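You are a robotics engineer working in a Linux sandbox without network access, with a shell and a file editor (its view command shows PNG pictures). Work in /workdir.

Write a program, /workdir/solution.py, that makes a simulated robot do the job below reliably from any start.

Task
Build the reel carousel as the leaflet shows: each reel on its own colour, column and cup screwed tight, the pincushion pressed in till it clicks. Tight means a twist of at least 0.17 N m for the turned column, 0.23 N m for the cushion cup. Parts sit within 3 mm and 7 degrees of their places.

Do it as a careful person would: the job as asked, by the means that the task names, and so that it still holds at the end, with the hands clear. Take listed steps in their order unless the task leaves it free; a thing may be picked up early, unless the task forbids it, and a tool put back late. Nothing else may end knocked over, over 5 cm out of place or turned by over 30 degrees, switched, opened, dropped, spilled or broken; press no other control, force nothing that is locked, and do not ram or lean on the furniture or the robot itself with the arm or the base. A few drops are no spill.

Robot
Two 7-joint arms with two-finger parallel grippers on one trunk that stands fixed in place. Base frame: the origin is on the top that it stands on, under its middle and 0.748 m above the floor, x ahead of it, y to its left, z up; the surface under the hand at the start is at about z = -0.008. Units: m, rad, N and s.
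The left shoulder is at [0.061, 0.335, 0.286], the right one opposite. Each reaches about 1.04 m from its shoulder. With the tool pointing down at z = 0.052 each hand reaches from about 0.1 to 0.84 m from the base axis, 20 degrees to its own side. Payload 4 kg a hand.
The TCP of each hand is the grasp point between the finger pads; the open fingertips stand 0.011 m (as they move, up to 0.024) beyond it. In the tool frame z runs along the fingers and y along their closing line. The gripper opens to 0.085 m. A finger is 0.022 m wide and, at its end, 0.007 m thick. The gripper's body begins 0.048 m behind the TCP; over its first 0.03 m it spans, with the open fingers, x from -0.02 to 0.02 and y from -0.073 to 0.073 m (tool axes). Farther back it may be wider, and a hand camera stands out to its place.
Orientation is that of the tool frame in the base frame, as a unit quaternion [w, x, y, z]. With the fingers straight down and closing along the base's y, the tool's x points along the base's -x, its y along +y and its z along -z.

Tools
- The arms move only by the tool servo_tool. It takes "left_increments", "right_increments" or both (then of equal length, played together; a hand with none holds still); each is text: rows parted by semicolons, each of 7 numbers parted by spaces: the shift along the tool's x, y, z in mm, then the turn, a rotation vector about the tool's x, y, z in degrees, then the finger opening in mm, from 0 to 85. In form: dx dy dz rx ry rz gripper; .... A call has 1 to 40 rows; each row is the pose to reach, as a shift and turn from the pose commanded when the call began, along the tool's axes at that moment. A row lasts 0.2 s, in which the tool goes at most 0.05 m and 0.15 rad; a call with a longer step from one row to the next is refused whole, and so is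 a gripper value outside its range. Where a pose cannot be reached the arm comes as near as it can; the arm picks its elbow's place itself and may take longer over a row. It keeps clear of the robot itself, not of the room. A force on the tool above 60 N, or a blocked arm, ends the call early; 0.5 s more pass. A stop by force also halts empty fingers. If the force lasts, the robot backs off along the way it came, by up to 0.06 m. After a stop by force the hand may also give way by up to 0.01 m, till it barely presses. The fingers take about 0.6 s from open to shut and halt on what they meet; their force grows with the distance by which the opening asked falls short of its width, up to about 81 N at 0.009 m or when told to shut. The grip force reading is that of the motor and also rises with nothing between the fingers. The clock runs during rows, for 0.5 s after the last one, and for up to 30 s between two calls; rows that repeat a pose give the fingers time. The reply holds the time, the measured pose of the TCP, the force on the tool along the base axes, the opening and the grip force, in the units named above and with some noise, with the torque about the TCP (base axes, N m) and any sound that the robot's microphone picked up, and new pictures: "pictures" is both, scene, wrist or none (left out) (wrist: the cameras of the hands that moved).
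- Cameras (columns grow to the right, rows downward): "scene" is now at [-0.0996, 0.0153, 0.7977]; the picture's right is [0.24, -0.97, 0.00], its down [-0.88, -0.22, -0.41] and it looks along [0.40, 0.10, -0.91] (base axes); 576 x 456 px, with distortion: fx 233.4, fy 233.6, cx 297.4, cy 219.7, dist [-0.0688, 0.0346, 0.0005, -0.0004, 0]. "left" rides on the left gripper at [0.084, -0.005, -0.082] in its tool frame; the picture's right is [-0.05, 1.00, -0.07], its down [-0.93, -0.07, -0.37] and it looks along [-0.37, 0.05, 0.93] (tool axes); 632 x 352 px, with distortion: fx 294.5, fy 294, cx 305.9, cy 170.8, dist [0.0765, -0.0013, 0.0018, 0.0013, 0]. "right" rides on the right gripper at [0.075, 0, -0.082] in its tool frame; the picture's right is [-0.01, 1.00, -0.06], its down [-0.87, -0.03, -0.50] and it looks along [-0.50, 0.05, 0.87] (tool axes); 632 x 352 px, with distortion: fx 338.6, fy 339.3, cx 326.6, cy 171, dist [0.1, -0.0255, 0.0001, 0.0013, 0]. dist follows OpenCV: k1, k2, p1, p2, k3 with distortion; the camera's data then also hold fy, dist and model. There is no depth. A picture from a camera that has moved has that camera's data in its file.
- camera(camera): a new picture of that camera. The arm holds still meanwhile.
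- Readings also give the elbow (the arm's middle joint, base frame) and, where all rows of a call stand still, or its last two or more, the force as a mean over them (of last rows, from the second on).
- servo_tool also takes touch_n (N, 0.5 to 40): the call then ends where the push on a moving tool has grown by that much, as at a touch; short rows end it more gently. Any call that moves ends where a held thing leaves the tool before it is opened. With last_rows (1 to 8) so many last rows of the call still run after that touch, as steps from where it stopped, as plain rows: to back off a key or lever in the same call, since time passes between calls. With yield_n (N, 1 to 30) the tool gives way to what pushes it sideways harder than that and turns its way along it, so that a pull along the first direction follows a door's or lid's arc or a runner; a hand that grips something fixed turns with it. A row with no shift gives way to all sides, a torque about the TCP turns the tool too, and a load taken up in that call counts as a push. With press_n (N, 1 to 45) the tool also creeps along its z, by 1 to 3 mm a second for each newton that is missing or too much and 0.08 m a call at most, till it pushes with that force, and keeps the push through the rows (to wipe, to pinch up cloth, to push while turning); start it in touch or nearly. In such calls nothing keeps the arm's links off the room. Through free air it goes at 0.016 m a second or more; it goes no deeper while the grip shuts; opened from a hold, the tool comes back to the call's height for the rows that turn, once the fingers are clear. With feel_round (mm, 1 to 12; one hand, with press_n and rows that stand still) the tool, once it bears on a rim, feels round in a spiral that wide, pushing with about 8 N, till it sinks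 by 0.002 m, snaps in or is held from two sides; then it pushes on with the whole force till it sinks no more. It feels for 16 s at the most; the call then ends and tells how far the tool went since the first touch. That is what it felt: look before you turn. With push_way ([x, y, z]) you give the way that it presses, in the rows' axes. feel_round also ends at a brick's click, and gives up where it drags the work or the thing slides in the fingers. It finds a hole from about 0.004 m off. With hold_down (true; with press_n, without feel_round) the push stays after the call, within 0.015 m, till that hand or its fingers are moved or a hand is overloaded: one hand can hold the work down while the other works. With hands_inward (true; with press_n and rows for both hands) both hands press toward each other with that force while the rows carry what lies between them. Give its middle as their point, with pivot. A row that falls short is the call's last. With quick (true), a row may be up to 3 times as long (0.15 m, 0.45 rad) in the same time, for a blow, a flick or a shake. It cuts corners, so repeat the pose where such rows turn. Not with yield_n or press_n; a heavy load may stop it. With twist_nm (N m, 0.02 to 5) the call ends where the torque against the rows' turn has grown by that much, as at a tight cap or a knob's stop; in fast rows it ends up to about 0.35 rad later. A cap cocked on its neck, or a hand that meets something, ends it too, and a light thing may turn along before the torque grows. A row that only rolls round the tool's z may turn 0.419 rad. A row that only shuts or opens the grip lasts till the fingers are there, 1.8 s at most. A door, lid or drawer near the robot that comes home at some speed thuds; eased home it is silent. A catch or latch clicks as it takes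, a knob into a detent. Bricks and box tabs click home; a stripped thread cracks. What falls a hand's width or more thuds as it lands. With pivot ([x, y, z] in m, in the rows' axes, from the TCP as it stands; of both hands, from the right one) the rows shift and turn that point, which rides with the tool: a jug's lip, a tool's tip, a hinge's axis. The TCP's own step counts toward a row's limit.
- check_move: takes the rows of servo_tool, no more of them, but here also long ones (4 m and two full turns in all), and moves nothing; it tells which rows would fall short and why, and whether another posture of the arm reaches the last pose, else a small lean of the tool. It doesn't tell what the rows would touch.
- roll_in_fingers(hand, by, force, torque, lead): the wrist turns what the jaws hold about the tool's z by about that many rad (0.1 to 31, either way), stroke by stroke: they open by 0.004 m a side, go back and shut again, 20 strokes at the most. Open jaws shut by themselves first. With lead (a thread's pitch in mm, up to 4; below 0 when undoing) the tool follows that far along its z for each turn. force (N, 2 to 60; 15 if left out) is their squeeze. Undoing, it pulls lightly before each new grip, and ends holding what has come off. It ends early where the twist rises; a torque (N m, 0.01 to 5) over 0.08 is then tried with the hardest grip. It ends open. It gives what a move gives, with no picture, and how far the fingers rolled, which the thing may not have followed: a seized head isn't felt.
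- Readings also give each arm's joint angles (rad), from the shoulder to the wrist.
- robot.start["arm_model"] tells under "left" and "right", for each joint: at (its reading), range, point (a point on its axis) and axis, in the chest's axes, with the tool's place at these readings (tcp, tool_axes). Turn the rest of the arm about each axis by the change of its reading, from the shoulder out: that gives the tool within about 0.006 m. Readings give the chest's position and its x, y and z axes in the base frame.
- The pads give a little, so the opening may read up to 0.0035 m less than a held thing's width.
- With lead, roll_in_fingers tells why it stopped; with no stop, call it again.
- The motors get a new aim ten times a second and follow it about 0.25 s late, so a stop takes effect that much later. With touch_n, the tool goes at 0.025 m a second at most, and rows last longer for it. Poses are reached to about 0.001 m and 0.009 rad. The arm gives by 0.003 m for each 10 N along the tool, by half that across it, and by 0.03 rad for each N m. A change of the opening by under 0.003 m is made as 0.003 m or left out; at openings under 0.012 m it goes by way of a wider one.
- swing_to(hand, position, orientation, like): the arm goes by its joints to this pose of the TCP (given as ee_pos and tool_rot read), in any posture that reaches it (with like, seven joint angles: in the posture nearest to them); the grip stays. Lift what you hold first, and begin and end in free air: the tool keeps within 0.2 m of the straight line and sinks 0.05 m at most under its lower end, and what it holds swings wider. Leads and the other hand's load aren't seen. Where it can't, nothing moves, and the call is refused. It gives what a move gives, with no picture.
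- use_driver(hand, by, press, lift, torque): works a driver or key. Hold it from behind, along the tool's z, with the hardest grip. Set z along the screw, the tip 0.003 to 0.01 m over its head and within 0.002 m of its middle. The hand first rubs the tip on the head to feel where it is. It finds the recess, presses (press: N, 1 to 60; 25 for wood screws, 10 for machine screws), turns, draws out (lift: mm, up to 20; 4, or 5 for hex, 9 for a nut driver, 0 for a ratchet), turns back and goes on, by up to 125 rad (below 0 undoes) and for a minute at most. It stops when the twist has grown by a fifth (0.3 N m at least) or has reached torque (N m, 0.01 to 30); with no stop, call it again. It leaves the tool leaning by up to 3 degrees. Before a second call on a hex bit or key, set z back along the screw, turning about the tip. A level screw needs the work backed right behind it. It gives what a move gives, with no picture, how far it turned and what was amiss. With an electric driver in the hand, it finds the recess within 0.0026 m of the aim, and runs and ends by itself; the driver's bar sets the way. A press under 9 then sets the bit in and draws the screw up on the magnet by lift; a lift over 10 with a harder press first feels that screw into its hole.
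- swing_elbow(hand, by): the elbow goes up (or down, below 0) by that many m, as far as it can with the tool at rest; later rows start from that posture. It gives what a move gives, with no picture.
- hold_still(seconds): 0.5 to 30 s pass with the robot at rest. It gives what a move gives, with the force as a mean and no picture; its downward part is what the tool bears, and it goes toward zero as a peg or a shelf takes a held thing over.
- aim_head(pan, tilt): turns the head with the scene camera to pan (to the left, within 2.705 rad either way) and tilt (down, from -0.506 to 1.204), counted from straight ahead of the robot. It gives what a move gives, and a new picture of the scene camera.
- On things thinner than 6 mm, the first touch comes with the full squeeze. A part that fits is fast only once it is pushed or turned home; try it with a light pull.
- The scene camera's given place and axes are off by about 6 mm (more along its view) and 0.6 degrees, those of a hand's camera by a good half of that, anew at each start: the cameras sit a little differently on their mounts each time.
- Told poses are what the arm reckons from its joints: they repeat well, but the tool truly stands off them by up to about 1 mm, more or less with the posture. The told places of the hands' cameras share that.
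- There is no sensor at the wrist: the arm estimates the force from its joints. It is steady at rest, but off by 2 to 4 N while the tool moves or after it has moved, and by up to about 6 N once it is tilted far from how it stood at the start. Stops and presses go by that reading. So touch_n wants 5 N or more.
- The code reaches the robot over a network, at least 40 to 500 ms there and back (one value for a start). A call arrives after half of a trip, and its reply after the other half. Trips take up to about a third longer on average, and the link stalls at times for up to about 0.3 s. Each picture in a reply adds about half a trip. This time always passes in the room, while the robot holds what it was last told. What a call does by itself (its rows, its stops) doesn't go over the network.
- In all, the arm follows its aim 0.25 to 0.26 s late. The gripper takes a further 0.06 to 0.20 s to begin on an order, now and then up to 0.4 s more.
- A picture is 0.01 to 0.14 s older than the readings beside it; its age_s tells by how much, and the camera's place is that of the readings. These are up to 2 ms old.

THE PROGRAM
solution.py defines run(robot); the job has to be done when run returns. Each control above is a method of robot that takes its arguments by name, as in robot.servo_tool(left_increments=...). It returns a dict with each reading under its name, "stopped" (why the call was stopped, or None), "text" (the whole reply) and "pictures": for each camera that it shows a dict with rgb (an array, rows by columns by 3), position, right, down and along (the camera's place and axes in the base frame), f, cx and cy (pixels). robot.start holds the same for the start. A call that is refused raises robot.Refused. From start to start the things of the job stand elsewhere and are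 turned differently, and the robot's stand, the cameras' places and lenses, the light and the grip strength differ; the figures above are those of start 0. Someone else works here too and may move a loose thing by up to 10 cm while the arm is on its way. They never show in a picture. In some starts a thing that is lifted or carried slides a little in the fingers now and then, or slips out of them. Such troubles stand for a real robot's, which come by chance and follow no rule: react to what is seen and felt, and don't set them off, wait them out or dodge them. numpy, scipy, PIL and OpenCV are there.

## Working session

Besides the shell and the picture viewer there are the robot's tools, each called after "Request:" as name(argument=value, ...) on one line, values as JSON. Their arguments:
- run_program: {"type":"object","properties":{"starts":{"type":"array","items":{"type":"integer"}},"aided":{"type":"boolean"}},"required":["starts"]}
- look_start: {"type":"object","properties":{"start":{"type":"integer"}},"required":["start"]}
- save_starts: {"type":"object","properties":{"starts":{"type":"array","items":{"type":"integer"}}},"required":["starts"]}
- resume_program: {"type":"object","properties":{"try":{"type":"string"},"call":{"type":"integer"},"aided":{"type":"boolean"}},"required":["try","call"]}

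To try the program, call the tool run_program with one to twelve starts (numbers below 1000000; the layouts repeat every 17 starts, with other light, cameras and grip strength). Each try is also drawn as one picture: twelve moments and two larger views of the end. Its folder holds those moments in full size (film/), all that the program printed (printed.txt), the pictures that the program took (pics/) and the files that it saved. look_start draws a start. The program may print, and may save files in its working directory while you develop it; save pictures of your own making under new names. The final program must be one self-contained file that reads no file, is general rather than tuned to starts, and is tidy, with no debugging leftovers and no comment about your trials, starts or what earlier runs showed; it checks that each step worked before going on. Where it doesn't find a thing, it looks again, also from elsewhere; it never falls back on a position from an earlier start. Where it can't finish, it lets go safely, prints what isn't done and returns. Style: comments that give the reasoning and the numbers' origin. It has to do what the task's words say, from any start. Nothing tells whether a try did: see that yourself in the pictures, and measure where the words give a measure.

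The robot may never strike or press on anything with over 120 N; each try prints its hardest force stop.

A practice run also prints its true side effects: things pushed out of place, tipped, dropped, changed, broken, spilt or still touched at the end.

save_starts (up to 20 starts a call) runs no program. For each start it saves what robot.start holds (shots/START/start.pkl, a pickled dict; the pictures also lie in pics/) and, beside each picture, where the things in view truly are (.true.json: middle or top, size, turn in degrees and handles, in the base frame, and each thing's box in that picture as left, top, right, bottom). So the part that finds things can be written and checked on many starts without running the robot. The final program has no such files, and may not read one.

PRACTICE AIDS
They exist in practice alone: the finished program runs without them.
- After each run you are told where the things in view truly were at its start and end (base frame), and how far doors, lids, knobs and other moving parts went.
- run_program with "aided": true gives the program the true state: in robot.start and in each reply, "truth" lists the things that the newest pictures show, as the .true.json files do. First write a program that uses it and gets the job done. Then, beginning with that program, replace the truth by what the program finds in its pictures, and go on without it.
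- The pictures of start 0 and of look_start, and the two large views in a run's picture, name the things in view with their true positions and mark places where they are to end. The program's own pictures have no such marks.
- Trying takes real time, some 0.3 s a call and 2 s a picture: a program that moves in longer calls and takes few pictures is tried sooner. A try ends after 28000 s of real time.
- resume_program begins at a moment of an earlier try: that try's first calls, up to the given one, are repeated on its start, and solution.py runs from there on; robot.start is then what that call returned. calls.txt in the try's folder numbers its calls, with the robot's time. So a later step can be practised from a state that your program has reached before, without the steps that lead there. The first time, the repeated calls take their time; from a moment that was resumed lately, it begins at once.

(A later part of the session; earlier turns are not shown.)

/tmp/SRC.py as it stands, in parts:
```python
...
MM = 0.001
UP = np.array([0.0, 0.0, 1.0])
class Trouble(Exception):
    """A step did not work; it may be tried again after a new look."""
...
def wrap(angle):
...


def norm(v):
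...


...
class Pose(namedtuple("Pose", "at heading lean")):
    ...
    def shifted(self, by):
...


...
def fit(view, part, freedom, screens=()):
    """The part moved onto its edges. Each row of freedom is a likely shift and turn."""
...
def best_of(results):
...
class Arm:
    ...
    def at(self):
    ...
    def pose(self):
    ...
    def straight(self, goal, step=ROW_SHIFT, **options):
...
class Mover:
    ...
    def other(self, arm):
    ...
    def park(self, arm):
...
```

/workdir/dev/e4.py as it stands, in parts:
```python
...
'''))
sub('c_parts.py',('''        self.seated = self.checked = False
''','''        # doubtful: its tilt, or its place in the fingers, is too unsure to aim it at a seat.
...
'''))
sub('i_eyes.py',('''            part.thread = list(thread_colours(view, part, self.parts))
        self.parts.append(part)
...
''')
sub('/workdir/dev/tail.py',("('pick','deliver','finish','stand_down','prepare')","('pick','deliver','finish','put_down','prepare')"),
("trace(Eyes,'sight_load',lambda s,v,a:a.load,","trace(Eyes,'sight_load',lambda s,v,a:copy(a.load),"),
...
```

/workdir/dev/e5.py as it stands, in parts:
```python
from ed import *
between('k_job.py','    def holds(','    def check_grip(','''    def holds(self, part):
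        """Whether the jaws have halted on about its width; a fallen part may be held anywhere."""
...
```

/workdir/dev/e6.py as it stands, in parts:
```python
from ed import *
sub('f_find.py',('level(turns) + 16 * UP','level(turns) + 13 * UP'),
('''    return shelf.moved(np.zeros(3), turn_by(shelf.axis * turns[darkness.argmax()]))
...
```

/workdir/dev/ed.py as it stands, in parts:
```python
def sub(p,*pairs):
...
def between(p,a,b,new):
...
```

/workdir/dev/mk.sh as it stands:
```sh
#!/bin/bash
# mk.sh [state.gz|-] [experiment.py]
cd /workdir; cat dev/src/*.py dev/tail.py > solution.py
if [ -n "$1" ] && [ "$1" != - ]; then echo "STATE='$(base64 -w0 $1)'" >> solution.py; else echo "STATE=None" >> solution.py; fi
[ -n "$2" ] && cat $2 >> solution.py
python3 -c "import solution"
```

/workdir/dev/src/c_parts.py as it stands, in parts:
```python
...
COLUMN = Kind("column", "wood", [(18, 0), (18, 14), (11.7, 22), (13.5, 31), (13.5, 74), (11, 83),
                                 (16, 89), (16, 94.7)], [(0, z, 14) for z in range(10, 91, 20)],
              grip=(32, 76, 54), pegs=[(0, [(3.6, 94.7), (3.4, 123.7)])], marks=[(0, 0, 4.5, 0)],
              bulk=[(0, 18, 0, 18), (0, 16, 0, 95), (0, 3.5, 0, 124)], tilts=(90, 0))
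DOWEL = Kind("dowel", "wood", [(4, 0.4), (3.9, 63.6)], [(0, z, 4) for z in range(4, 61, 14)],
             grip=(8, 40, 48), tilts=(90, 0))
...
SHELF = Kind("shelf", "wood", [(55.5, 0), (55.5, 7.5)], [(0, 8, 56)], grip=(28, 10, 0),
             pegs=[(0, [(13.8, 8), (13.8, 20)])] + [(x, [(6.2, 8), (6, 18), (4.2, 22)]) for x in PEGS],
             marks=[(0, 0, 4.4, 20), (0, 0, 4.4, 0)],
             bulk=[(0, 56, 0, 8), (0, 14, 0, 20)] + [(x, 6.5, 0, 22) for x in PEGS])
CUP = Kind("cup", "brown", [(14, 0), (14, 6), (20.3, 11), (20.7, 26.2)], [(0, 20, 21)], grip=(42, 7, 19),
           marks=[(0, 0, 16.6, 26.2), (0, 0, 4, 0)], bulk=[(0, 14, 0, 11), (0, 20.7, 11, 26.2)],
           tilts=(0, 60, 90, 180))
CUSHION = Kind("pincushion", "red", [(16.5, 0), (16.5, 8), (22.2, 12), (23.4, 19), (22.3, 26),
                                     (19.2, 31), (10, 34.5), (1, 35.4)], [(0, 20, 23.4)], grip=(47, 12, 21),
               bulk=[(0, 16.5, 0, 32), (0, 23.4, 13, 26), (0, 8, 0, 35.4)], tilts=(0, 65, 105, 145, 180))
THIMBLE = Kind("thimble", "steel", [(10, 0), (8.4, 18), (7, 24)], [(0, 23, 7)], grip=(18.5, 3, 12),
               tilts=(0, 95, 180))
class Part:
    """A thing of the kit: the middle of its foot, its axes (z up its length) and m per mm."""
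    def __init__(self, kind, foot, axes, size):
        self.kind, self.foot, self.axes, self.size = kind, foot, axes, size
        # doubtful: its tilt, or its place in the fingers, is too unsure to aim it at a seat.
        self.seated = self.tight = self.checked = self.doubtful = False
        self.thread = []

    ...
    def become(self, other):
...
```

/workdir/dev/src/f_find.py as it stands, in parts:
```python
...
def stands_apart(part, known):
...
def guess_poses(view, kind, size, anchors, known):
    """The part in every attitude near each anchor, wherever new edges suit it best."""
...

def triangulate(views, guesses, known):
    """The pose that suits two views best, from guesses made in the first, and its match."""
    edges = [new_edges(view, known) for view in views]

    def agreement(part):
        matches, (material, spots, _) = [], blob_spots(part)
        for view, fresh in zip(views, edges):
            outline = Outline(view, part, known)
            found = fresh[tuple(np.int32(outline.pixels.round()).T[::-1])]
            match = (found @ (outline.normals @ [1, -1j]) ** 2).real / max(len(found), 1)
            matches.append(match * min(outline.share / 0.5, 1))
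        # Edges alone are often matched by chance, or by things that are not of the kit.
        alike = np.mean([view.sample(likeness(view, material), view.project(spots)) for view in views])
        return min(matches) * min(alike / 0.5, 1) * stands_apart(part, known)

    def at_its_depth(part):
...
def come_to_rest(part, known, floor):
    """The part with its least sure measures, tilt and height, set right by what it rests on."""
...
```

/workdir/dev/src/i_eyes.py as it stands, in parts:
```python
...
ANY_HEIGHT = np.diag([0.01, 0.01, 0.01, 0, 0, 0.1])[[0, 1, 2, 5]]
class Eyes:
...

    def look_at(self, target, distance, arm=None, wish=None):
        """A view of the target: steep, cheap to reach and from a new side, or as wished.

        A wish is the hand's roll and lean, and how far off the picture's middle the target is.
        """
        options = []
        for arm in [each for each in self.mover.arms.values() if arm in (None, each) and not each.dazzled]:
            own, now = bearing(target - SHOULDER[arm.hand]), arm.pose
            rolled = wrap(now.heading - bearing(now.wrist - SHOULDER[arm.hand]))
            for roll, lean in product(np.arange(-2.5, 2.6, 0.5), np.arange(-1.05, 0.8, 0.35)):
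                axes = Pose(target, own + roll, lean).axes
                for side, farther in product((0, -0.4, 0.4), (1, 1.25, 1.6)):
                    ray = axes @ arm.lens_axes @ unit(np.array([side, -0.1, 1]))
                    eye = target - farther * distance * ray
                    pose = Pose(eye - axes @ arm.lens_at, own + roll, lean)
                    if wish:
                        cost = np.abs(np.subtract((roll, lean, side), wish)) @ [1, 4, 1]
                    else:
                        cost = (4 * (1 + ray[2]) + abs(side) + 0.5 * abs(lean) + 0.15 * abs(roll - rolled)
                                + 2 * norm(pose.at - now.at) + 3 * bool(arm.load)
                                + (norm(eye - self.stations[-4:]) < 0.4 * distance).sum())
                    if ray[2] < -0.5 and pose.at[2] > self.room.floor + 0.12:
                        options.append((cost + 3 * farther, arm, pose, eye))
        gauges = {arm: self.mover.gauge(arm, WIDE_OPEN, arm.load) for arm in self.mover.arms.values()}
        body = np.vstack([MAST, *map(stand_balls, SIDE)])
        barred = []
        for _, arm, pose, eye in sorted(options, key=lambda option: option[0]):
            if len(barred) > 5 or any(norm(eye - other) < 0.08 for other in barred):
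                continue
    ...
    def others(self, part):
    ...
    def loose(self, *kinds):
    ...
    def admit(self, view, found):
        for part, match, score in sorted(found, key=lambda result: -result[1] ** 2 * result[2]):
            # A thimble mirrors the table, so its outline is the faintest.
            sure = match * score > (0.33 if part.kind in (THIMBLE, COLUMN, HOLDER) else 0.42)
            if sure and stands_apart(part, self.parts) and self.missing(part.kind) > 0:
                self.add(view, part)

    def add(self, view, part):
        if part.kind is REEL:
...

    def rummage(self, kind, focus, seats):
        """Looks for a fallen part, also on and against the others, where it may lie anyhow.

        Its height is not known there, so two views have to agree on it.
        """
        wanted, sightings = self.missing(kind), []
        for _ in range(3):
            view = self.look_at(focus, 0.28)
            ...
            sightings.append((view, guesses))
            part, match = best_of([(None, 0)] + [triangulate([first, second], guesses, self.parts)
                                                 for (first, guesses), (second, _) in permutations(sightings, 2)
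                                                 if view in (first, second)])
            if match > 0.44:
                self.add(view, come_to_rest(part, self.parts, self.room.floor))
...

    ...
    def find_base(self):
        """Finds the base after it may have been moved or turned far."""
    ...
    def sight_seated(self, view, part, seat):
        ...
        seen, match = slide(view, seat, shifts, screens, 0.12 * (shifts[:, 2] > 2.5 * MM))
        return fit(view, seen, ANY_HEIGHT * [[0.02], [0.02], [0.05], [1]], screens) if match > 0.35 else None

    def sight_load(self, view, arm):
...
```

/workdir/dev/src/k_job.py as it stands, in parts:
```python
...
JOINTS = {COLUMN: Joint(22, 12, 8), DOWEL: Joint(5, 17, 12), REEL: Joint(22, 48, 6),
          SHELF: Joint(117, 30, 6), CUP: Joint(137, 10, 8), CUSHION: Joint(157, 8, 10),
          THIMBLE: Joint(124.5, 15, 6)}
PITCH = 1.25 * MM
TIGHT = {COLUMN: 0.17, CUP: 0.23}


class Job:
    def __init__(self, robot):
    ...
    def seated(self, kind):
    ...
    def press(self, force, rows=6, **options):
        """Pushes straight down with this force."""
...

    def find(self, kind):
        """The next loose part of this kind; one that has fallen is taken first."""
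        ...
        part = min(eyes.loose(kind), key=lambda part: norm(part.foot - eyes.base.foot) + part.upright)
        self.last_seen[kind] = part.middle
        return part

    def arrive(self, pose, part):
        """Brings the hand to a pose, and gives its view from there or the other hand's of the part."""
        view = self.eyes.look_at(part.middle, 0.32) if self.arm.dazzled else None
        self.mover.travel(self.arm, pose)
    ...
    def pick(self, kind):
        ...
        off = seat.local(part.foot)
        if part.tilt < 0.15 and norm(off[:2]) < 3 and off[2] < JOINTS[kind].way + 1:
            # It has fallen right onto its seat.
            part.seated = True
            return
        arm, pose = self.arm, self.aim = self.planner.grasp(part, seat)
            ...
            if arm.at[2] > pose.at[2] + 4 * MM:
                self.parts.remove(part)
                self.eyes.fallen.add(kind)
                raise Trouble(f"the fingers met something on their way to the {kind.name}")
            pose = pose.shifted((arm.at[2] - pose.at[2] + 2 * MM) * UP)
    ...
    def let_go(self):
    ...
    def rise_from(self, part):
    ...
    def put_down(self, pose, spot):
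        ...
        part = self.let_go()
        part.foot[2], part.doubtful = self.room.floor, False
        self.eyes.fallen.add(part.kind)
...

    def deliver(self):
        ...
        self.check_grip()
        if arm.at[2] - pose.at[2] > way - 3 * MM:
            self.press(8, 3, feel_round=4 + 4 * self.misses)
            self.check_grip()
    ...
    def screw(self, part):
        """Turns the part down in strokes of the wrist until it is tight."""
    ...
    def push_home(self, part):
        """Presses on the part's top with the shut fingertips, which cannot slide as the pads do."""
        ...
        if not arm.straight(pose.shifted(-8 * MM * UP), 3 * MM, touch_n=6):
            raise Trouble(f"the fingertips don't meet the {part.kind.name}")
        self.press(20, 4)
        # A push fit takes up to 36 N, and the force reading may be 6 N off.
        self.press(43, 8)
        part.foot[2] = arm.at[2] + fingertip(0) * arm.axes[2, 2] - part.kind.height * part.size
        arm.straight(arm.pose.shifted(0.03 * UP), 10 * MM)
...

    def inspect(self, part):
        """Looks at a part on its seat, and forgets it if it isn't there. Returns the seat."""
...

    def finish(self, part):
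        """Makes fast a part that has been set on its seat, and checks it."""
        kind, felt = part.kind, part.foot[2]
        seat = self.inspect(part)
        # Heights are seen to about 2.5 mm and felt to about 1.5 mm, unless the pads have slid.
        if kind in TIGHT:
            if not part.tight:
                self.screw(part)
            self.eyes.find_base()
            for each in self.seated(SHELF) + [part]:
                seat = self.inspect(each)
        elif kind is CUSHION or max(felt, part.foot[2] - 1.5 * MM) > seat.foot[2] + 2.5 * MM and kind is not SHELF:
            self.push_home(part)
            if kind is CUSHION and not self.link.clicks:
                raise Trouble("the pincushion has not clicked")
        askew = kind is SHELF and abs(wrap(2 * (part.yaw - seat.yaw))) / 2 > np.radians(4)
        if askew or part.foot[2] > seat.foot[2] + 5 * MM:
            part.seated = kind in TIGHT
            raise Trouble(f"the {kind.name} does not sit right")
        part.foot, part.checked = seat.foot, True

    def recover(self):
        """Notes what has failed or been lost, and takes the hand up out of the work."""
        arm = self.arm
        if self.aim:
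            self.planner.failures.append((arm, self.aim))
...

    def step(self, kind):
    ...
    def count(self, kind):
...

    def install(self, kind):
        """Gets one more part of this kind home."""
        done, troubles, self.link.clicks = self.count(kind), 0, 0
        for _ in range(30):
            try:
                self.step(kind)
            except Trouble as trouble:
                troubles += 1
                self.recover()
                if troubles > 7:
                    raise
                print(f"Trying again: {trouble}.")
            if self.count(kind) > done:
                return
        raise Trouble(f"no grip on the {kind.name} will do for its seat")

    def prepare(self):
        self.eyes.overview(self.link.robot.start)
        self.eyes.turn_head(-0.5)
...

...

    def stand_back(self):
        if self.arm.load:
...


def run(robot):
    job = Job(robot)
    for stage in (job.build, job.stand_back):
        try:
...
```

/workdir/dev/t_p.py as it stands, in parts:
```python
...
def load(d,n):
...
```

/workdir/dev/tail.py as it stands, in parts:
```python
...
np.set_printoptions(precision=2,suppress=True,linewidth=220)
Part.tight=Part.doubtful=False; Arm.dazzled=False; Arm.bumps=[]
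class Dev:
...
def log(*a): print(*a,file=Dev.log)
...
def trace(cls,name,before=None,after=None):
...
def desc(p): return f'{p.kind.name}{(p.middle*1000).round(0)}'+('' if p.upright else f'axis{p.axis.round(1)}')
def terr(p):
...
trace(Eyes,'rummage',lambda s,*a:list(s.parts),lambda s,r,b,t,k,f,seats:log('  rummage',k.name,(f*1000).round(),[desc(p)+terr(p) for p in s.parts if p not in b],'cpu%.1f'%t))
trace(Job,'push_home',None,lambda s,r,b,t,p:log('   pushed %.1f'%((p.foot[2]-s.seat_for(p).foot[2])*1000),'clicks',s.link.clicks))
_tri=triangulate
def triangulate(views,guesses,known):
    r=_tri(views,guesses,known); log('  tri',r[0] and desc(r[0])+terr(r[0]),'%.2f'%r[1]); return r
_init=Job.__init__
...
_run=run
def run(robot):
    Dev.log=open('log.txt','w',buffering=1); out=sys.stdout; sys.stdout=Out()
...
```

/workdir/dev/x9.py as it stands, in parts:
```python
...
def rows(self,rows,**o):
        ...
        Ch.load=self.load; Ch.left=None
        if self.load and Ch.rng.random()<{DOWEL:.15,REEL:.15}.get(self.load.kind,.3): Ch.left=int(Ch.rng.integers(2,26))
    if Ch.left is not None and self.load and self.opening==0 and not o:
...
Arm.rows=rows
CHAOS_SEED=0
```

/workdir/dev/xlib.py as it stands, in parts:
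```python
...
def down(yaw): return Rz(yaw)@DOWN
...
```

View /workdir/dev/a.png

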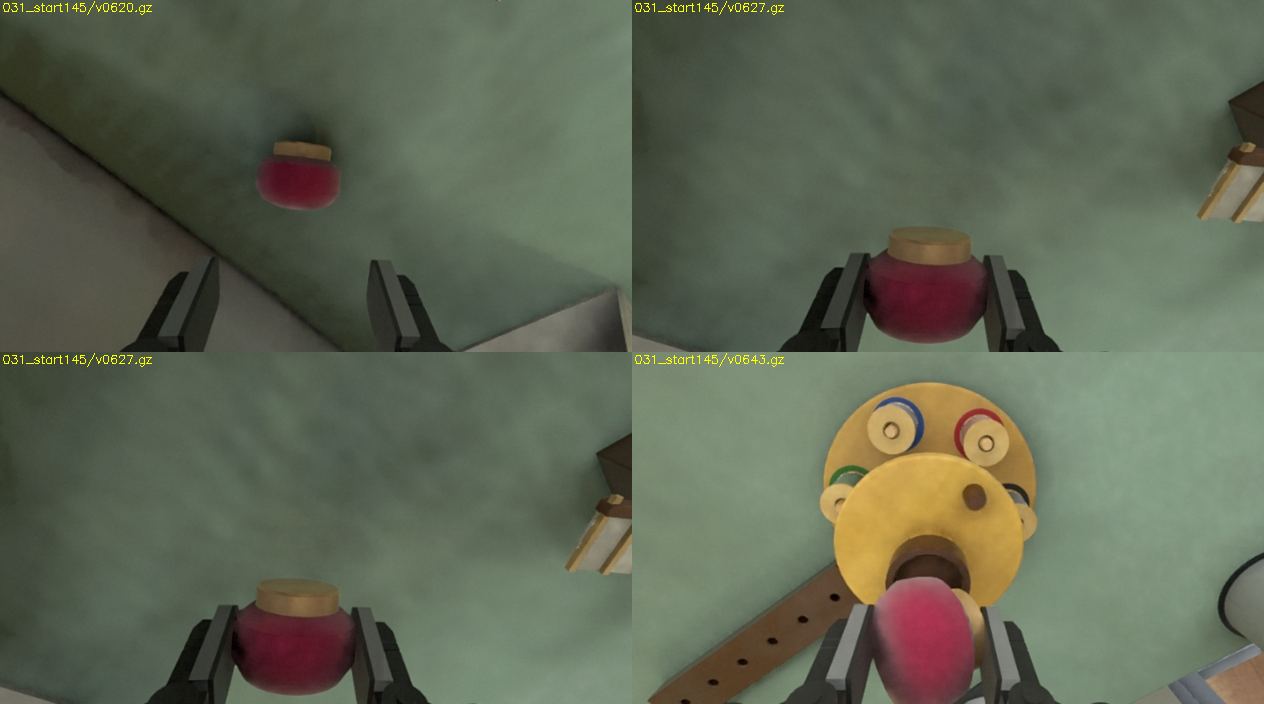

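```bash
cd /workdir/dev; cp -r src src_031; cat > /tmp/e.py <<'E'
import sys; sys.path.insert(0,'/workdir/dev')
from ed import *
sub('c_parts.py',("""        # doubtful: its tilt, or its place in the fingers, is too unsure to aim it at a seat.
        self.seated = self.tight = self.checked = self.doubtful = False
""","""        # glimpsed: it may rest anyhow, and only one view has shown how. doubtful: its tilt, or its
        # place in the fingers, is too unsure to aim it at a seat. felt: the hand took it right home.
        self.glimpsed = self.doubtful = self.seated = self.felt = self.tight = self.checked = False
"""))
sub('f_find.py',("def triangulate(views, guesses, known):","def triangulate(views, guesses, known, floor):"),
("""        return min(matches) * min(alike / 0.5, 1) * stands_apart(part, known)
""","""        possible = stands_apart(part, known) and part.bottom > floor - 6 * MM
        return min(matches) * min(alike / 0.5, 1) * possible
"""))
sub('i_eyes.py',
("def look_at(self, target, distance, arm=None, wish=None):","def look_at(self, target, distance, arm=None, wish=None, apart=0.4):"),
("""        A wish is the hand's roll and lean, and how far off the picture's middle the target is.
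""","""        A wish is the hand's roll and lean, and how far off the picture's middle the target is.
        A side is new if the last views were taken from at least the angle apart away.
"""),
("(norm(eye - self.stations[-4:]) < 0.4 * distance).sum())","2.5 * apart * (norm(eye - self.stations[-4:]) < apart * distance).sum())"),
("""                self.add(view, part)

    def add(""","""                part.glimpsed = part.kind in self.fallen
                self.add(view, part)

    def add("""),
("""    def rummage(self""","""    def examine(self, part):
        \"\"\"Makes sure how a fallen part rests: one view can mistake that, two from far apart hardly.\"\"\"
        views, known = [self.look_at(part.middle, 0.22, apart=0.7) for _ in range(2)], self.others(part)
        seen, match = best_of(
            triangulate(pair, [part] + guess_poses(pair[0], part.kind, part.size, [part.middle], known),
                        known, self.room.floor) for pair in permutations(views))
        self.parts.remove(part)
        if match < 0.3:
            raise Trouble(f"two views of the {part.kind.name} don't agree")
        part.become(come_to_rest(seen, known, self.room.floor))
        part.glimpsed = False
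        self.add(views[0], part)

    def rummage(self"""),
("""            part, match = best_of([(None, 0)] + [triangulate([first, second], guesses, self.parts)
                                                 for (first, guesses), (second, _) in permutations(sightings, 2)
                                                 if view in (first, second)])
""","""            results = [triangulate([first, second], guesses, self.parts, self.room.floor)
                       for (first, guesses), (second, _) in permutations(sightings, 2) if view in (first, second)]
            part, match = best_of([(None, 0)] + results)
"""),
("""        return fit(view, seen, ANY_HEIGHT * [[0.02], [0.02], [0.05], [1]], screens) if match > 0.35 else None
""","""        # The slim parts show less well, but they are checked by touch too.
        if match < (0.35 if part.kind in (COLUMN, DOWEL, THIMBLE) else 0.48):
            return None
        return fit(view, seen, ANY_HEIGHT * [[0.02], [0.02], [0.05], [1]], screens)
"""))
sub('k_job.py',
("""        self.last_seen[kind] = part.middle
        return part

    def arrive""","""        self.last_seen[kind] = part.middle
        if part.glimpsed:
            eyes.examine(part)
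        return part

    def arrive"""),
("if part.tilt < 0.15 and norm(off[:2]) < 3 and off[2] < JOINTS[kind].way + 1:","if part.upright and not part.doubtful and norm(off[:2]) < 3 and off[2] < JOINTS[kind].way + 1:"),
("part.foot[2], part.doubtful = self.room.floor, False","part.foot[2], part.glimpsed, part.doubtful = self.room.floor, part.doubtful, False"),
("""        if arm.at[2] - pose.at[2] > way - 3 * MM:
""","""        # Feeling round at a peg would unscrew the column: 4 N across a peg is all it takes.
        if arm.at[2] - pose.at[2] > way - 3 * MM and kind is not THIMBLE:
"""),
("""        part.seated = True
        return self.rise_from(part)""","""        part.seated, part.felt = True, norm(part.foot - seat.foot) < 2.5 * MM
        return self.rise_from(part)"""),
("""            raise Trouble(f"the fingertips don't meet the {part.kind.name}")
        self.press(20, 4)
        # A push fit takes up to 36 N, and the force reading may be 6 N off.
        self.press(43, 8)
""","""            self.lose(part)
            raise Trouble(f"the fingertips don't meet the {part.kind.name}")
        # A push fit takes up to 36 N, and the force reading may be 6 N off. A thimble sits loose.
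        if part.kind is not THIMBLE:
            self.press(20, 4)
            self.press(43, 8)
"""),
("""                self.parts.remove(part)
                self.eyes.fallen.add(kind)
""","""                self.lose(part)
"""),
("""        self.parts.remove(part)
        self.eyes.fallen.add(part.kind)
        raise Trouble(f"the {part.kind.name} is not on its seat")""","""        self.lose(part)
        raise Trouble(f"the {part.kind.name} is not on its seat")"""),
("""    def find(self, kind):""","""    def lose(self, part):
        self.parts.remove(part)
        self.eyes.fallen.add(part.kind)

    def find(self, kind):"""))
between('k_job.py','    def finish(','    def recover(','''    def finish(self, part):
        """Makes fast a part that has been set on its seat, and checks it."""
        kind, seat = part.kind, self.inspect(part)
        # Heights are seen to about 2.5 mm and felt to about 1.5 mm, unless the pads have slid.
        home = part.felt and part.foot[2] < seat.foot[2] + 4 * MM
        if kind in TIGHT:
            if not part.tight:
                self.screw(part)
            self.eyes.find_base()
            for each in self.seated(SHELF) + [part]:
                seat = self.inspect(each)
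        elif kind is CUSHION or kind in (DOWEL, THIMBLE) and not home:
            self.push_home(part)
        silent = kind is CUSHION and not self.link.clicks
        if silent:
            self.push_home(part)
        askew = kind is SHELF and abs(wrap(2 * (part.yaw - seat.yaw))) / 2 > np.radians(4)
        # Under the push, a pincushion that has clicked stands about 1 mm below its height.
        if askew or part.foot[2] > seat.foot[2] + (1 if silent else 5) * MM:
            if kind not in TIGHT:
                part.seated, part.doubtful = False, True
            raise Trouble(f"the {kind.name} does not sit right")
        part.foot, part.checked = seat.foot, True

''')
between('k_job.py','    def install(','    def prepare(','''    def install(self, kind):
        """Gets one more part of this kind home."""
        done, troubles, self.link.clicks = self.count(kind), 0, 0
        for _ in range(50):
            try:
                self.step(kind)
            except SETBACKS as trouble:
                troubles += 1
                with suppress(Trouble):
                    self.recover()
                if troubles > 12:
                    raise
                print(f"Trying again: {trouble}.")
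            if self.count(kind) > done:
                return
        raise Trouble(f"no grip on the {kind.name} will do for its seat")

''')
between('k_job.py','    def stand_back(','def run(','''    def empty_hands(self):
        """Puts what is still held on a free spot of the table, or failing that, straight down."""
        arm = self.arm
        if arm.load:
            arm.load.doubtful = True
            with suppress(*SETBACKS):
                self.deliver()
        if arm.load:
            arm.straight(arm.pose.shifted((self.room.floor - arm.at[2]) * UP), 5 * MM, touch_n=5)
            self.rise_from(self.let_go())

    def stand_back(self):
        for arm in (self.arm, self.mover.other(self.arm)):
            self.mover.park(arm)


''')
sub('k_job.py',("for stage in (job.build, job.stand_back):","for stage in (job.build, job.empty_hands, job.stand_back):"),
("        except Trouble as trouble:\n            print(f\"Giving up","        except SETBACKS as trouble:\n            print(f\"Giving up"),
("TIGHT = {COLUMN: 0.17, CUP: 0.23}\n","TIGHT = {COLUMN: 0.17, CUP: 0.23}\n# A picture that shows too little can leave a fit without data; that too calls for a new look.\nSETBACKS = Trouble, ValueError, IndexError, cv2.error\n"))
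sub('/workdir/dev/tail.py',("def triangulate(views,guesses,known):\n    r=_tri(views,guesses,known)","def triangulate(*a):\n    r=_tri(*a)"),("Part.tight=Part.doubtful=False","Part.tight=Part.doubtful=Part.glimpsed=Part.felt=False"),
("trace(Job,'push_home'","trace(Eyes,'examine',lambda s,p:desc(p),lambda s,r,b,t,p:log('  examine',b,'->',desc(p),'t%.0f'%np.degrees(p.tilt),terr(p),'cpu%.1f'%t))\n_step=Job.step\ndef step(self,kind):\n    try: _step(self,kind)\n    except Trouble: raise\n    except Exception: log(traceback.format_exc()); raise\nJob.step=step\ntrace(Job,'push_home'"))
E
python3 /tmp/e.py && ./mk.sh - && cat t_k.py
```

```text
# kinematic dry run: t_k.py layouts seed(0=no perturbation)
from lib import *
import re
Part.doubtful=False; Eyes.arm=None
def state(L):
    d=sorted(glob.glob('/workdir/runs/0[12]?_start%d'%L))
    for d in d[::-1]:
        m=os.path.exists(d+'/log.txt') and re.search(r'== pick #(\d+) \S+ column',open(d+'/log.txt').read())
        if m: return undump(d+'/s%04d.gz'%int(m[1]))
import os
def setpose(j,arm,p):
    R=j.link.readings; h=arm.hand
    R[h+'_ee_pos']=p.at; R[h+'_tool_rot']=np.roll(Rotation.from_matrix(p.axes).as_quat(),1); R[h+'_elbow']=posture(h,p)[0]; R[h+'_width']=arm.opening
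def dry(L,seed,v=False):
    j=state(L); T0=time.time()
    if not j: return
    for a in j.mover.arms.values(): a.bumps=[]; a.dazzled=False
    j.mover.dice=np.random.default_rng(0); rng=np.random.default_rng(seed); notes=[]; rows=[0]
    def play(arm,poses,rest=0,**k): setpose(j,arm,poses[-1]); rows[0]+=len(poses)
    Arm.play=play
    def route(s,arm,goal,g,f=Mover.route0):
        t=time.time(); r=f(s,arm,goal,g); t=time.time()-t
        if t>1 or min(g(p)[3] for p in r)<0.004: notes.append('slow%.0fs/%s'%(t,[(k,int(x*1000)) for k,x in enumerate(np.min([g(p) for p in r],0)) if x<.015]))
        return r
    Mover.route=route
    for a in j.mover.arms.values(): setpose(j,a,j.mover.rest_pose(a))
    for kind in JOINTS:
        moved=False
        for part in j.eyes.loose(kind):
            if seed and not (kind is DOWEL and moved):
                grp=j.eyes.loose(HOLDER,DOWEL) if kind is DOWEL else [part]; moved=True
                for _ in range(50):
                    d=level(rng.random()*7)*0.1*rng.random()**.5; T=turn_z(rng.normal()*(0.2 if kind is DOWEL else 2)); c=grp[0].middle
                    new=[p.carried(c+d-T@c,T) for p in grp]; B=new[0].balls()
                    if min(cylinder_gap(B,cylinders_of(p for p in j.parts if p not in grp)),j.room.thing_gap(B),j.room.wall_gap(B),gap(B,np.vstack([MAST,*map(stand_balls,SIDE)])))>0.02 and j.room.top[j.room.index(B)].all():
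                        for p,q in zip(grp,new): p.become(q)
                        break
            part.doubtful=not part.plumb
            try:
                for k in range(4):
                    seat=j.seat_for(part); where='%s%s y%.0f'%(kind.name,part.middle[:2].round(2),np.degrees(bearing(part.axis)))
                    arm,pose=j.planner.grasp(part,seat); arm.opening=opening_for(part)
                    g=j.mover.gauge(arm,arm.opening,skip=[part])(pose).min()
                    if g<0.004: notes.append('tight%.0f %s'%(g*1000,where))
                    j.mover.travel(arm,pose.shifted(headroom(part)*UP)); arm.load=part.held(pose.at,pose.axes); j.parts.remove(part)
                    p2,spot=j.planner.delivery(arm,seat); cost=j.planner.way_in(arm,arm.load,spot)[0]
                    if v: print(where,arm.hand,'h%.2f l%.2f'%pose[1:],'%.1f'%cost,p2 and 'l%.2f'%p2.lean)
                    if not spot.seated:
                        j.mover.travel(arm,p2.shifted(0.03*UP))
                        part=arm.load.carried(p2.at,p2.axes); arm.load=None; j.parts.append(part); part.doubtful=not part.plumb
                        if kind is not COLUMN or k: notes.append('down '+kind.name)
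                    else:
                        if cost>6: notes.append('cost%.0f %s'%(cost,kind.name))
                        j.mover.travel(arm,p2.shifted((JOINTS[kind].way*seat.size+0.016)*UP)); arm.load=None; setpose(j,arm,p2.shifted(headroom(seat)*UP)); break
                else: raise Trouble('loop')
            except Trouble as e:
                notes.append('FAIL '+where+': '+str(e)); arm=None
                for a in j.mover.arms.values(): a.load=None; setpose(j,a,j.mover.rest_pose(a))
                if part in j.parts: j.parts.remove(part)
            j.parts.append(seat)
    print(L,seed,'%.0f'%(time.time()-T0),*notes,sep=' | ',flush=True)
Mover.route0=Mover.route; Mover.unwind_shoulder=lambda *a:0
if __name__=='__main__':
  for seed in eval(sys.argv[2]):
    for L in eval(sys.argv[1]): dry(L,seed,len(sys.argv)>3)
```

```bash
cd /workdir/dev; sed -i 's/get(self.load.kind,.3)/get(self.load.kind,.4)/; s/^CHAOS_SEED=0/CHAOS_SEED=1/' x9.py; sed -i 's/Mover.unwind_shoulder=lambda \*a:0/Mover.unwind_shoulder=Mover.square_up=lambda *a:0/' t_k.py; OMP_NUM_THREADS=1 python3 t_k.py "[3,5]" "[0]"; ./mk.sh - dev/x9.py
```

```text
3 | 0 | 11 | tight-3 dowel[0.1 0.2] y0
5 | 0 | 10
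```

Request:
run_program(starts=[139,140,141,142,145,146,148,149], aided=true)

```text
start 139: the program ran to its end; ended at 2578 s after 1138 calls; force stops 0; side effects: none; picture: runs/034_start139/film.png
truly, at the start (base frame, m): carousel base middle [0.368, -0.117, 0.015], turned -104.0 degrees; reel dowel middle [0.095, 0.238, 0.037], turned 75.0 degrees; red cotton reel middle [0.267, -0.231, 0.019], turned 6.0 degrees; reel dowel middle [0.104, 0.196, 0.037], turned 32.0 degrees; blue cotton reel middle [0.244, -0.365, 0.019], turned 114.0 degrees; reel dowel middle [0.113, 0.154, 0.037], turned -18.0 degrees; green cotton reel middle [0.334, -0.461, 0.019], turned -141.0 degrees; reel dowel middle [0.121, 0.111, 0.037], turned -142.0 degrees; white cotton reel middle [0.338, -0.393, 0.019], turned 26.0 degrees; reel dowel middle [0.13, 0.069, 0.037], turned -39.0 degrees; purple cotton reel middle [0.4, -0.247, 0.019], turned 54.0 degrees; reel dowel middle [0.139, 0.027, 0.037], turned -161.0 degrees; black cotton reel middle [0.497, -0.325, 0.019], turned -103.0 degrees; thimble shelf middle [0.547, 0.233, 0.008], turned 89.0 degrees; steel thimble middle [0.139, -0.325, 0.009], turned -174.0 degrees; steel thimble middle [0.541, -0.398, 0.009], turned -39.0 degrees
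truly, at the end (base frame, m): carousel base middle [0.368, -0.117, 0.015], turned -104.0 degrees; red cotton reel middle [0.351, -0.187, 0.043], turned 16.0 degrees; blue cotton reel middle [0.42, -0.167, 0.043], turned -6.0 degrees; white cotton reel middle [0.385, -0.048, 0.043], turned 56.0 degrees; purple cotton reel middle [0.317, -0.068, 0.043], turned 24.0 degrees; black cotton reel middle [0.3, -0.137, 0.043], turned 32.0 degrees; thimble shelf middle [0.368, -0.117, 0.135], turned 76.0 degrees; steel thimble middle [0.113, -0.358, 0.009], turned -175.0 degrees; steel thimble middle [0.541, -0.398, 0.009], turned -39.0 degrees; turned column middle [0.368, -0.117, 0.087], turned 71.0 degrees; cushion cup middle [0.681, 0.346, 0.011], turned -11.0 degrees; red pincushion middle [0.447, -0.392, 0.016], turned 6.0 degrees; mill tower middle [0.199, -0.637, 0.062], turned -81.0 degrees

start 140: the program ran to its end; ended at 1524 s after 634 calls; force stops 0; side effects: none; picture: runs/034_start140/film.png
truly, at the start (base frame, m): carousel base middle [0.388, 0.24, 0.009], turned -105.0 degrees; reel dowel middle [0.418, 0.611, 0.03], turned -37.0 degrees; red cotton reel middle [0.441, 0.125, 0.013], turned -1.0 degrees; reel dowel middle [0.399, 0.576, 0.03], turned -115.0 degrees; blue cotton reel middle [0.418, 0.051, 0.013], turned 156.0 degrees; reel dowel middle [0.38, 0.541, 0.03], turned -1.0 degrees; green cotton reel middle [0.299, -0.013, 0.013], turned -56.0 degrees; reel dowel middle [0.361, 0.506, 0.03], turned -125.0 degrees; white cotton reel middle [0.248, 0.063, 0.013], turned -139.0 degrees; reel dowel middle [0.342, 0.471, 0.03], turned -17.0 degrees; purple cotton reel middle [0.25, 0.179, 0.013], turned -146.0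 degrees; reel dowel middle [0.323, 0.437, 0.03], turned -100.0 degrees; black cotton reel middle [0.111, -0.08, 0.013], turned 168.0 degrees; thimble shelf middle [0.208, 0.467, 0.003], turned -42.0 degrees; steel thimble middle [0.391, 0.011, 0.004], turned 82.0 degrees; steel thimble middle [0.235, 0.114, 0.004], turned -153.0 degrees
truly, at the end (base frame, m): carousel base middle [0.386, 0.242, 0.009], turned -100.0 degrees; red cotton reel middle [0.376, 0.177, 0.035], turned -147.0 degrees; blue cotton reel middle [0.436, 0.201, 0.035], turned 69.0 degrees; green cotton reel middle [0.449, 0.264, 0.035], turned 46.0 degrees; reel dowel middle [0.336, 0.283, 0.03], turned -167.0 degrees; white cotton reel middle [0.398, 0.305, 0.035], turned -55.0 degrees; reel dowel middle [0.398, 0.306, 0.03], turned -28.0 degrees; purple cotton reel middle [0.336, 0.284, 0.035], turned 37.0 degrees; reel dowel middle [0.448, 0.264, 0.03], turned 174.0 degrees; black cotton reel middle [0.324, 0.219, 0.035], turned 172.0 degrees; thimble shelf middle [0.387, 0.241, 0.119], turned -100.0 degrees; steel thimble middle [0.394, 0.283, 0.128], turned 2.0 degrees; steel thimble middle [0.38, 0.201, 0.128], turned 147.0 degrees; turned column middle [0.386, 0.242, 0.075], turned -55.0 degrees; cushion cup middle [0.386, 0.242, 0.141], turned 175.0 degrees; red pincushion middle [0.386, 0.242, 0.164], turned 68.0 degrees

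start 141: the program ran to its end; ended at 1528 s after 774 calls; force stops 0; side effects: none; picture: runs/034_start141/film.png
truly, at the start (base frame, m): carousel base middle [0.337, -0.203, 0.016], turned -90.0 degrees; reel dowel middle [0.269, 0.177, 0.038], turned 25.0 degrees; blue cotton reel middle [0.358, -0.368, 0.02], turned 100.0 degrees; reel dowel middle [0.249, 0.095, 0.038], turned -55.0 degrees; green cotton reel middle [0.186, -0.129, 0.02], turned 45.0 degrees; reel dowel middle [0.239, 0.053, 0.038], turned -20.0 degrees; white cotton reel middle [0.231, -0.392, 0.02], turned -89.0 degrees; purple cotton reel middle [0.062, -0.52, 0.02], turned 112.0 degrees; black cotton reel middle [0.159, -0.194, 0.02], turned -75.0 degrees; thimble shelf middle [0.367, 0.003, 0.009], turned 18.0 degrees; steel thimble middle [0.075, -0.243, 0.01], turned -147.0 degrees; steel thimble middle [0.358, -0.566, 0.01], turned -65.0 degrees; turned column middle [0.45, 0.214, 0.016], turned 91.0 degrees; cushion cup middle [0.317, -0.458, 0.012], turned 31.0 degrees; red pincushion middle [0.276, -0.531, 0.017], turned -42.0 degrees; leaflet middle [0.587, -0.247, 0.121], turned -99.0 degrees
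truly, at the end (base frame, m): carousel base middle [0.338, -0.206, 0.016], turned -100.0 degrees; reel dowel middle [0.392, -0.251, 0.038], turned 100.0 degrees; red cotton reel middle [0.325, -0.274, 0.043], turned -64.0 degrees; reel dowel middle [0.326, -0.274, 0.038], turned -156.0 degrees; blue cotton reel middle [0.391, -0.251, 0.043], turned 116.0 degrees; reel dowel middle [0.273, -0.23, 0.038], turned -10.0 degrees; green cotton reel middle [0.405, -0.182, 0.043], turned 173.0 degrees; reel dowel middle [0.285, -0.161, 0.038], turned -34.0 degrees; white cotton reel middle [0.35, -0.138, 0.043], turned -27.0 degrees; reel dowel middle [0.35, -0.137, 0.038], turned -165.0 degrees; purple cotton reel middle [0.285, -0.16, 0.043], turned -94.0 degrees; reel dowel middle [0.404, -0.182, 0.038], turned 98.0 degrees; black cotton reel middle [0.274, -0.23, 0.043], turned -74.0 degrees; thimble shelf middle [0.338, -0.206, 0.134], turned -99.0 degrees; steel thimble middle [0.331, -0.249, 0.143], turned 63.0 degrees; steel thimble middle [0.345, -0.162, 0.143], turned -121.0 degrees

start 142: the program ran to its end; ended at 2057 s after 821 calls; force stops 0; side effects: none; picture: runs/034_start142/film.png
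truly, at the start (base frame, m): carousel base middle [0.394, -0.057, 0.011], turned 70.0 degrees; red cotton reel middle [0.316, -0.405, 0.015], turned -42.0 degrees; blue cotton reel middle [0.165, -0.148, 0.015], turned 53.0 degrees; green cotton reel middle [0.234, -0.236, 0.015], turned -24.0 degrees; white cotton reel middle [0.38, -0.404, 0.015], turned -168.0 degrees; purple cotton reel middle [0.375, -0.356, 0.015], turned 25.0 degrees; black cotton reel middle [0.438, -0.309, 0.015], turned -93.0 degrees; thimble shelf middle [0.332, 0.154, 0.005], turned 53.0 degrees; steel thimble middle [0.5, -0.283, 0.006], turned 56.0 degrees; steel thimble middle [0.17, -0.327, 0.006], turned 10.0 degrees; turned column middle [0.31, 0.296, 0.011], turned 80.0 degrees; cushion cup middle [0.341, -0.229, 0.007], turned -122.0 degrees; red pincushion middle [0.46, -0.43, 0.012], turned 105.0 degrees; leaflet middle [0.604, 0.002, 0.136], turned -84.0 degrees; sail cross middle [0.46, -0.583, 0.036], turned -83.0 degrees; sail holder middle [0.46, -0.583, 0.016], turned -83.0 degrees
truly, at the end (base frame, m): carousel base middle [0.4, -0.057, 0.011], turned 79.0 degrees; reel dowel middle [0.448, -0.099, 0.031], turned -60.0 degrees; red cotton reel middle [0.413, 0.006, 0.036], turned 25.0 degrees; reel dowel middle [0.388, -0.119, 0.031], turned -120.0 degrees; blue cotton reel middle [0.351, -0.014, 0.036], turned 0.0 degrees; reel dowel middle [0.34, -0.077, 0.031], turned -148.0 degrees; green cotton reel middle [0.339, -0.077, 0.036], turned -47.0 degrees; white cotton reel middle [0.389, -0.119, 0.036], turned -26.0 degrees; purple cotton reel middle [0.448, -0.099, 0.036], turned -178.0 degrees; black cotton reel middle [0.46, -0.035, 0.036], turned -115.0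 degrees; thimble shelf middle [0.4, -0.057, 0.118], turned 80.0 degrees; steel thimble middle [0.406, -0.017, 0.127], turned -139.0 degrees; steel thimble middle [0.393, -0.096, 0.127], turned -95.0 degrees; turned column middle [0.4, -0.057, 0.076], turned -75.0 degrees; cushion cup middle [0.4, -0.057, 0.139], turned -82.0 degrees; red pincushion middle [0.4, -0.057, 0.162], turned 9.0 degrees

start 145: the program ran to its end; ended at 1247 s after 600 calls; force stops 0; side effects: none; picture: runs/034_start145/film.png
truly, at the start (base frame, m): carousel base middle [0.314, 0.18, 0.015], turned -81.0 degrees; reel dowel middle [0.326, 0.502, 0.035], turned -62.0 degrees; red cotton reel middle [0.448, 0.082, 0.019], turned 31.0 degrees; reel dowel middle [0.322, 0.464, 0.035], turned -1.0 degrees; blue cotton reel middle [0.268, -0.212, 0.019], turned 91.0 degrees; reel dowel middle [0.318, 0.425, 0.035], turned 94.0 degrees; green cotton reel middle [0.451, 0.209, 0.019], turned 64.0 degrees; reel dowel middle [0.314, 0.387, 0.035], turned -150.0 degrees; white cotton reel middle [0.453, -0.215, 0.019], turned -61.0 degrees; reel dowel middle [0.31, 0.349, 0.035], turned 70.0 degrees; purple cotton reel middle [0.137, -0.05, 0.019], turned 153.0 degrees; reel dowel middle [0.306, 0.31, 0.035], turned -98.0 degrees; black cotton reel middle [0.153, -0.102, 0.019], turned 104.0 degrees; thimble shelf middle [0.474, 0.371, 0.009], turned -125.0 degrees; steel thimble middle [0.415, -0.026, 0.01], turned -120.0 degrees; steel thimble middle [0.31, -0.028, 0.01], turned 178.0 degrees
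truly, at the end (base frame, m): carousel base middle [0.313, 0.179, 0.015], turned -80.0 degrees; red cotton reel middle [0.326, 0.116, 0.04], turned -95.0 degrees; green cotton reel middle [0.361, 0.22, 0.04], turned 94.0 degrees; reel dowel middle [0.254, 0.2, 0.035], turned -153.0 degrees; white cotton reel middle [0.303, 0.24, 0.04], turned 14.0 degrees; reel dowel middle [0.303, 0.241, 0.035], turned 49.0 degrees; purple cotton reel middle [0.255, 0.2, 0.04], turned 168.0 degrees; reel dowel middle [0.362, 0.22, 0.035], turned 20.0 degrees; black cotton reel middle [0.265, 0.137, 0.04], turned 90.0 degrees; thimble shelf middle [0.314, 0.179, 0.122], turned -79.0 degrees; steel thimble middle [0.307, 0.218, 0.131], turned 60.0 degrees; steel thimble middle [0.321, 0.139, 0.131], turned 58.0 degrees; turned column middle [0.313, 0.179, 0.08], turned 71.0 degrees; cushion cup middle [0.313, 0.179, 0.143], turned 150.0 degrees; red pincushion middle [0.313, 0.179, 0.166], turned 44.0 degrees

start 146: the program ran to its end; ended at 1409 s after 580 calls; force stops 0; side effects: none; picture: runs/034_start146/film.png
truly, at the start (base frame, m): carousel base middle [0.386, 0.103, 0.018], turned 82.0 degrees; red cotton reel middle [0.155, -0.044, 0.022], turned -100.0 degrees; blue cotton reel middle [0.398, -0.06, 0.022], turned 31.0 degrees; green cotton reel middle [0.306, -0.054, 0.022], turned -102.0 degrees; white cotton reel middle [0.369, -0.117, 0.022], turned 125.0 degrees; reel dowel middle [0.171, 0.356, 0.04], turned 21.0 degrees; purple cotton reel middle [0.593, -0.251, 0.022], turned 130.0 degrees; reel dowel middle [0.163, 0.314, 0.04], turned -5.0 degrees; black cotton reel middle [0.313, 0.288, 0.022], turned -159.0 degrees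; thimble shelf middle [0.357, 0.429, 0.011], turned 108.0 degrees; steel thimble middle [0.187, 0.175, 0.012], turned -110.0 degrees; steel thimble middle [0.504, -0.102, 0.012], turned -100.0 degrees; turned column middle [0.306, 0.633, 0.017], turned -52.0 degrees; cushion cup middle [0.238, 0.113, 0.013], turned -107.0 degrees; red pincushion middle [0.459, -0.024, 0.018], turned 59.0 degrees; leaflet middle [0.603, 0.128, 0.125], turned -91.0 degrees
truly, at the end (base frame, m): carousel base middle [0.385, 0.104, 0.018], turned 92.0 degrees; reel dowel middle [0.447, 0.07, 0.04], turned -111.0 degrees; red cotton reel middle [0.384, 0.175, 0.045], turned 160.0 degrees; reel dowel middle [0.387, 0.033, 0.04], turned -68.0 degrees; blue cotton reel middle [0.323, 0.138, 0.045], turned -63.0 degrees; reel dowel middle [0.325, 0.067, 0.04], turned -160.0 degrees; green cotton reel middle [0.325, 0.066, 0.045], turned -42.0 degrees; white cotton reel middle [0.387, 0.032, 0.045], turned 110.0 degrees; purple cotton reel middle [0.447, 0.07, 0.045], turned -110.0 degrees; black cotton reel middle [0.445, 0.14, 0.045], turned -175.0 degrees; thimble shelf middle [0.385, 0.103, 0.136], turned 93.0 degrees; steel thimble middle [0.383, 0.148, 0.146], turned -51.0 degrees; steel thimble middle [0.388, 0.059, 0.146], turned -81.0 degrees; turned column middle [0.385, 0.104, 0.089], turned 64.0 degrees; cushion cup middle [0.385, 0.104, 0.16], turned 3.0 degrees; red pincushion middle [0.385, 0.104, 0.185], turned 15.0 degrees

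start 148: the program ran to its end; ended at 1029 s after 480 calls; force stops 0; side effects: none; picture: runs/034_start148/film.png
truly, at the start (base frame, m): carousel base middle [0.291, 0.045, 0.01], turned -100.0 degrees; red cotton reel middle [0.148, -0.019, 0.014], turned 124.0 degrees; blue cotton reel middle [0.213, -0.211, 0.014], turned -104.0 degrees; reel dowel middle [0.182, 0.404, 0.031], turned 149.0 degrees; green cotton reel middle [0.153, -0.248, 0.014], turned -6.0 degrees; white cotton reel middle [0.138, -0.107, 0.014], turned -178.0 degrees; purple cotton reel middle [0.063, -0.245, 0.014], turned -74.0 degrees; black cotton reel middle [0.303, -0.314, 0.014], turned 168.0 degrees; thimble shelf middle [0.278, 0.284, 0.005], turned 157.0 degrees; steel thimble middle [0.31, -0.235, 0.006], turned 119.0 degrees; turned column middle [0.445, 0.32, 0.01], turned -49.0 degrees; cushion cup middle [0.391, -0.089, 0.007], turned -162.0 degrees; red pincushion middle [0.315, -0.131, 0.011], turned -21.0 degrees; leaflet middle [0.538, 0.03, 0.123], turned -94.0 degrees; sail cross middle [0.345, -0.468, 0.035], turned -150.0 degrees; sail holder middle [0.345, -0.468, 0.016], turned -150.0 degrees
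truly, at the end (base frame, m): carousel base middle [0.29, 0.044, 0.01], turned -97.0 degrees; red cotton reel middle [0.283, -0.018, 0.036], turned 109.0 degrees; green cotton reel middle [0.348, 0.069, 0.036], turned -81.0 degrees; white cotton reel middle [0.297, 0.107, 0.036], turned -179.0 degrees; purple cotton reel middle [0.238, 0.082, 0.036], turned 91.0 degrees; black cotton reel middle [0.231, 0.019, 0.036], turned -12.0 degrees; thimble shelf middle [0.29, 0.044, 0.118], turned 82.0 degrees; steel thimble middle [0.31, -0.235, 0.006], turned 119.0 degrees; steel thimble middle [0.1, 0.022, 0.006], turned 42.0 degrees; turned column middle [0.29, 0.044, 0.075], turned 163.0 degrees; cushion cup middle [0.391, -0.089, 0.007], turned -162.0 degrees; red pincushion middle [0.315, -0.131, 0.011], turned -21.0 degrees

start 149: the program ran to its end; ended at 1315 s after 548 calls; force stops 0; side effects: none; picture: runs/034_start149/film.png
truly, at the start (base frame, m): carousel base middle [0.419, 0.018, 0.014], turned 76.0 degrees; red cotton reel middle [0.193, 0.009, 0.018], turned 111.0 degrees; blue cotton reel middle [0.487, -0.207, 0.018], turned 118.0 degrees; green cotton reel middle [0.328, -0.171, 0.018], turned -135.0 degrees; white cotton reel middle [0.216, -0.355, 0.018], turned 28.0 degrees; purple cotton reel middle [0.41, -0.204, 0.018], turned -29.0 degrees; black cotton reel middle [0.255, -0.095, 0.018], turned 171.0 degrees; thimble shelf middle [0.413, 0.25, 0.009], turned 34.0 degrees; steel thimble middle [0.347, -0.353, 0.009], turned 131.0 degrees; steel thimble middle [0.427, -0.371, 0.009], turned 5.0 degrees; turned column middle [0.206, 0.349, 0.014], turned -170.0 degrees; cushion cup middle [0.196, -0.127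, 0.01], turned -170.0 degrees; red pincushion middle [0.446, -0.145, 0.015], turned 175.0 degrees; sail cross middle [0.56, -0.476, 0.039], turned -51.0 degrees; sail holder middle [0.56, -0.476, 0.02], turned -51.0 degrees; leaflet middle [0.631, 0.031, 0.124], turned -80.0 degrees
truly, at the end (base frame, m): carousel base middle [0.419, 0.018, 0.014], turned 81.0 degrees; red cotton reel middle [0.429, 0.078, 0.038], turned -144.0 degrees; blue cotton reel middle [0.372, 0.057, 0.038], turned -32.0 degrees; green cotton reel middle [0.362, -0.003, 0.038], turned -135.0 degrees; white cotton reel middle [0.41, -0.044, 0.038], turned 126.0 degrees; thimble shelf middle [0.42, 0.018, 0.118], turned -97.0 degrees; steel thimble middle [0.347, -0.353, 0.009], turned 131.0 degrees; steel thimble middle [0.427, -0.371, 0.009], turned 5.0 degrees; turned column middle [0.419, 0.018, 0.077], turned -8.0 degrees; cushion cup middle [-0.014, -0.068, 0.018], turned -101.0 degrees; red pincushion middle [0.449, -0.142, 0.015], turned 174.0 degrees
```

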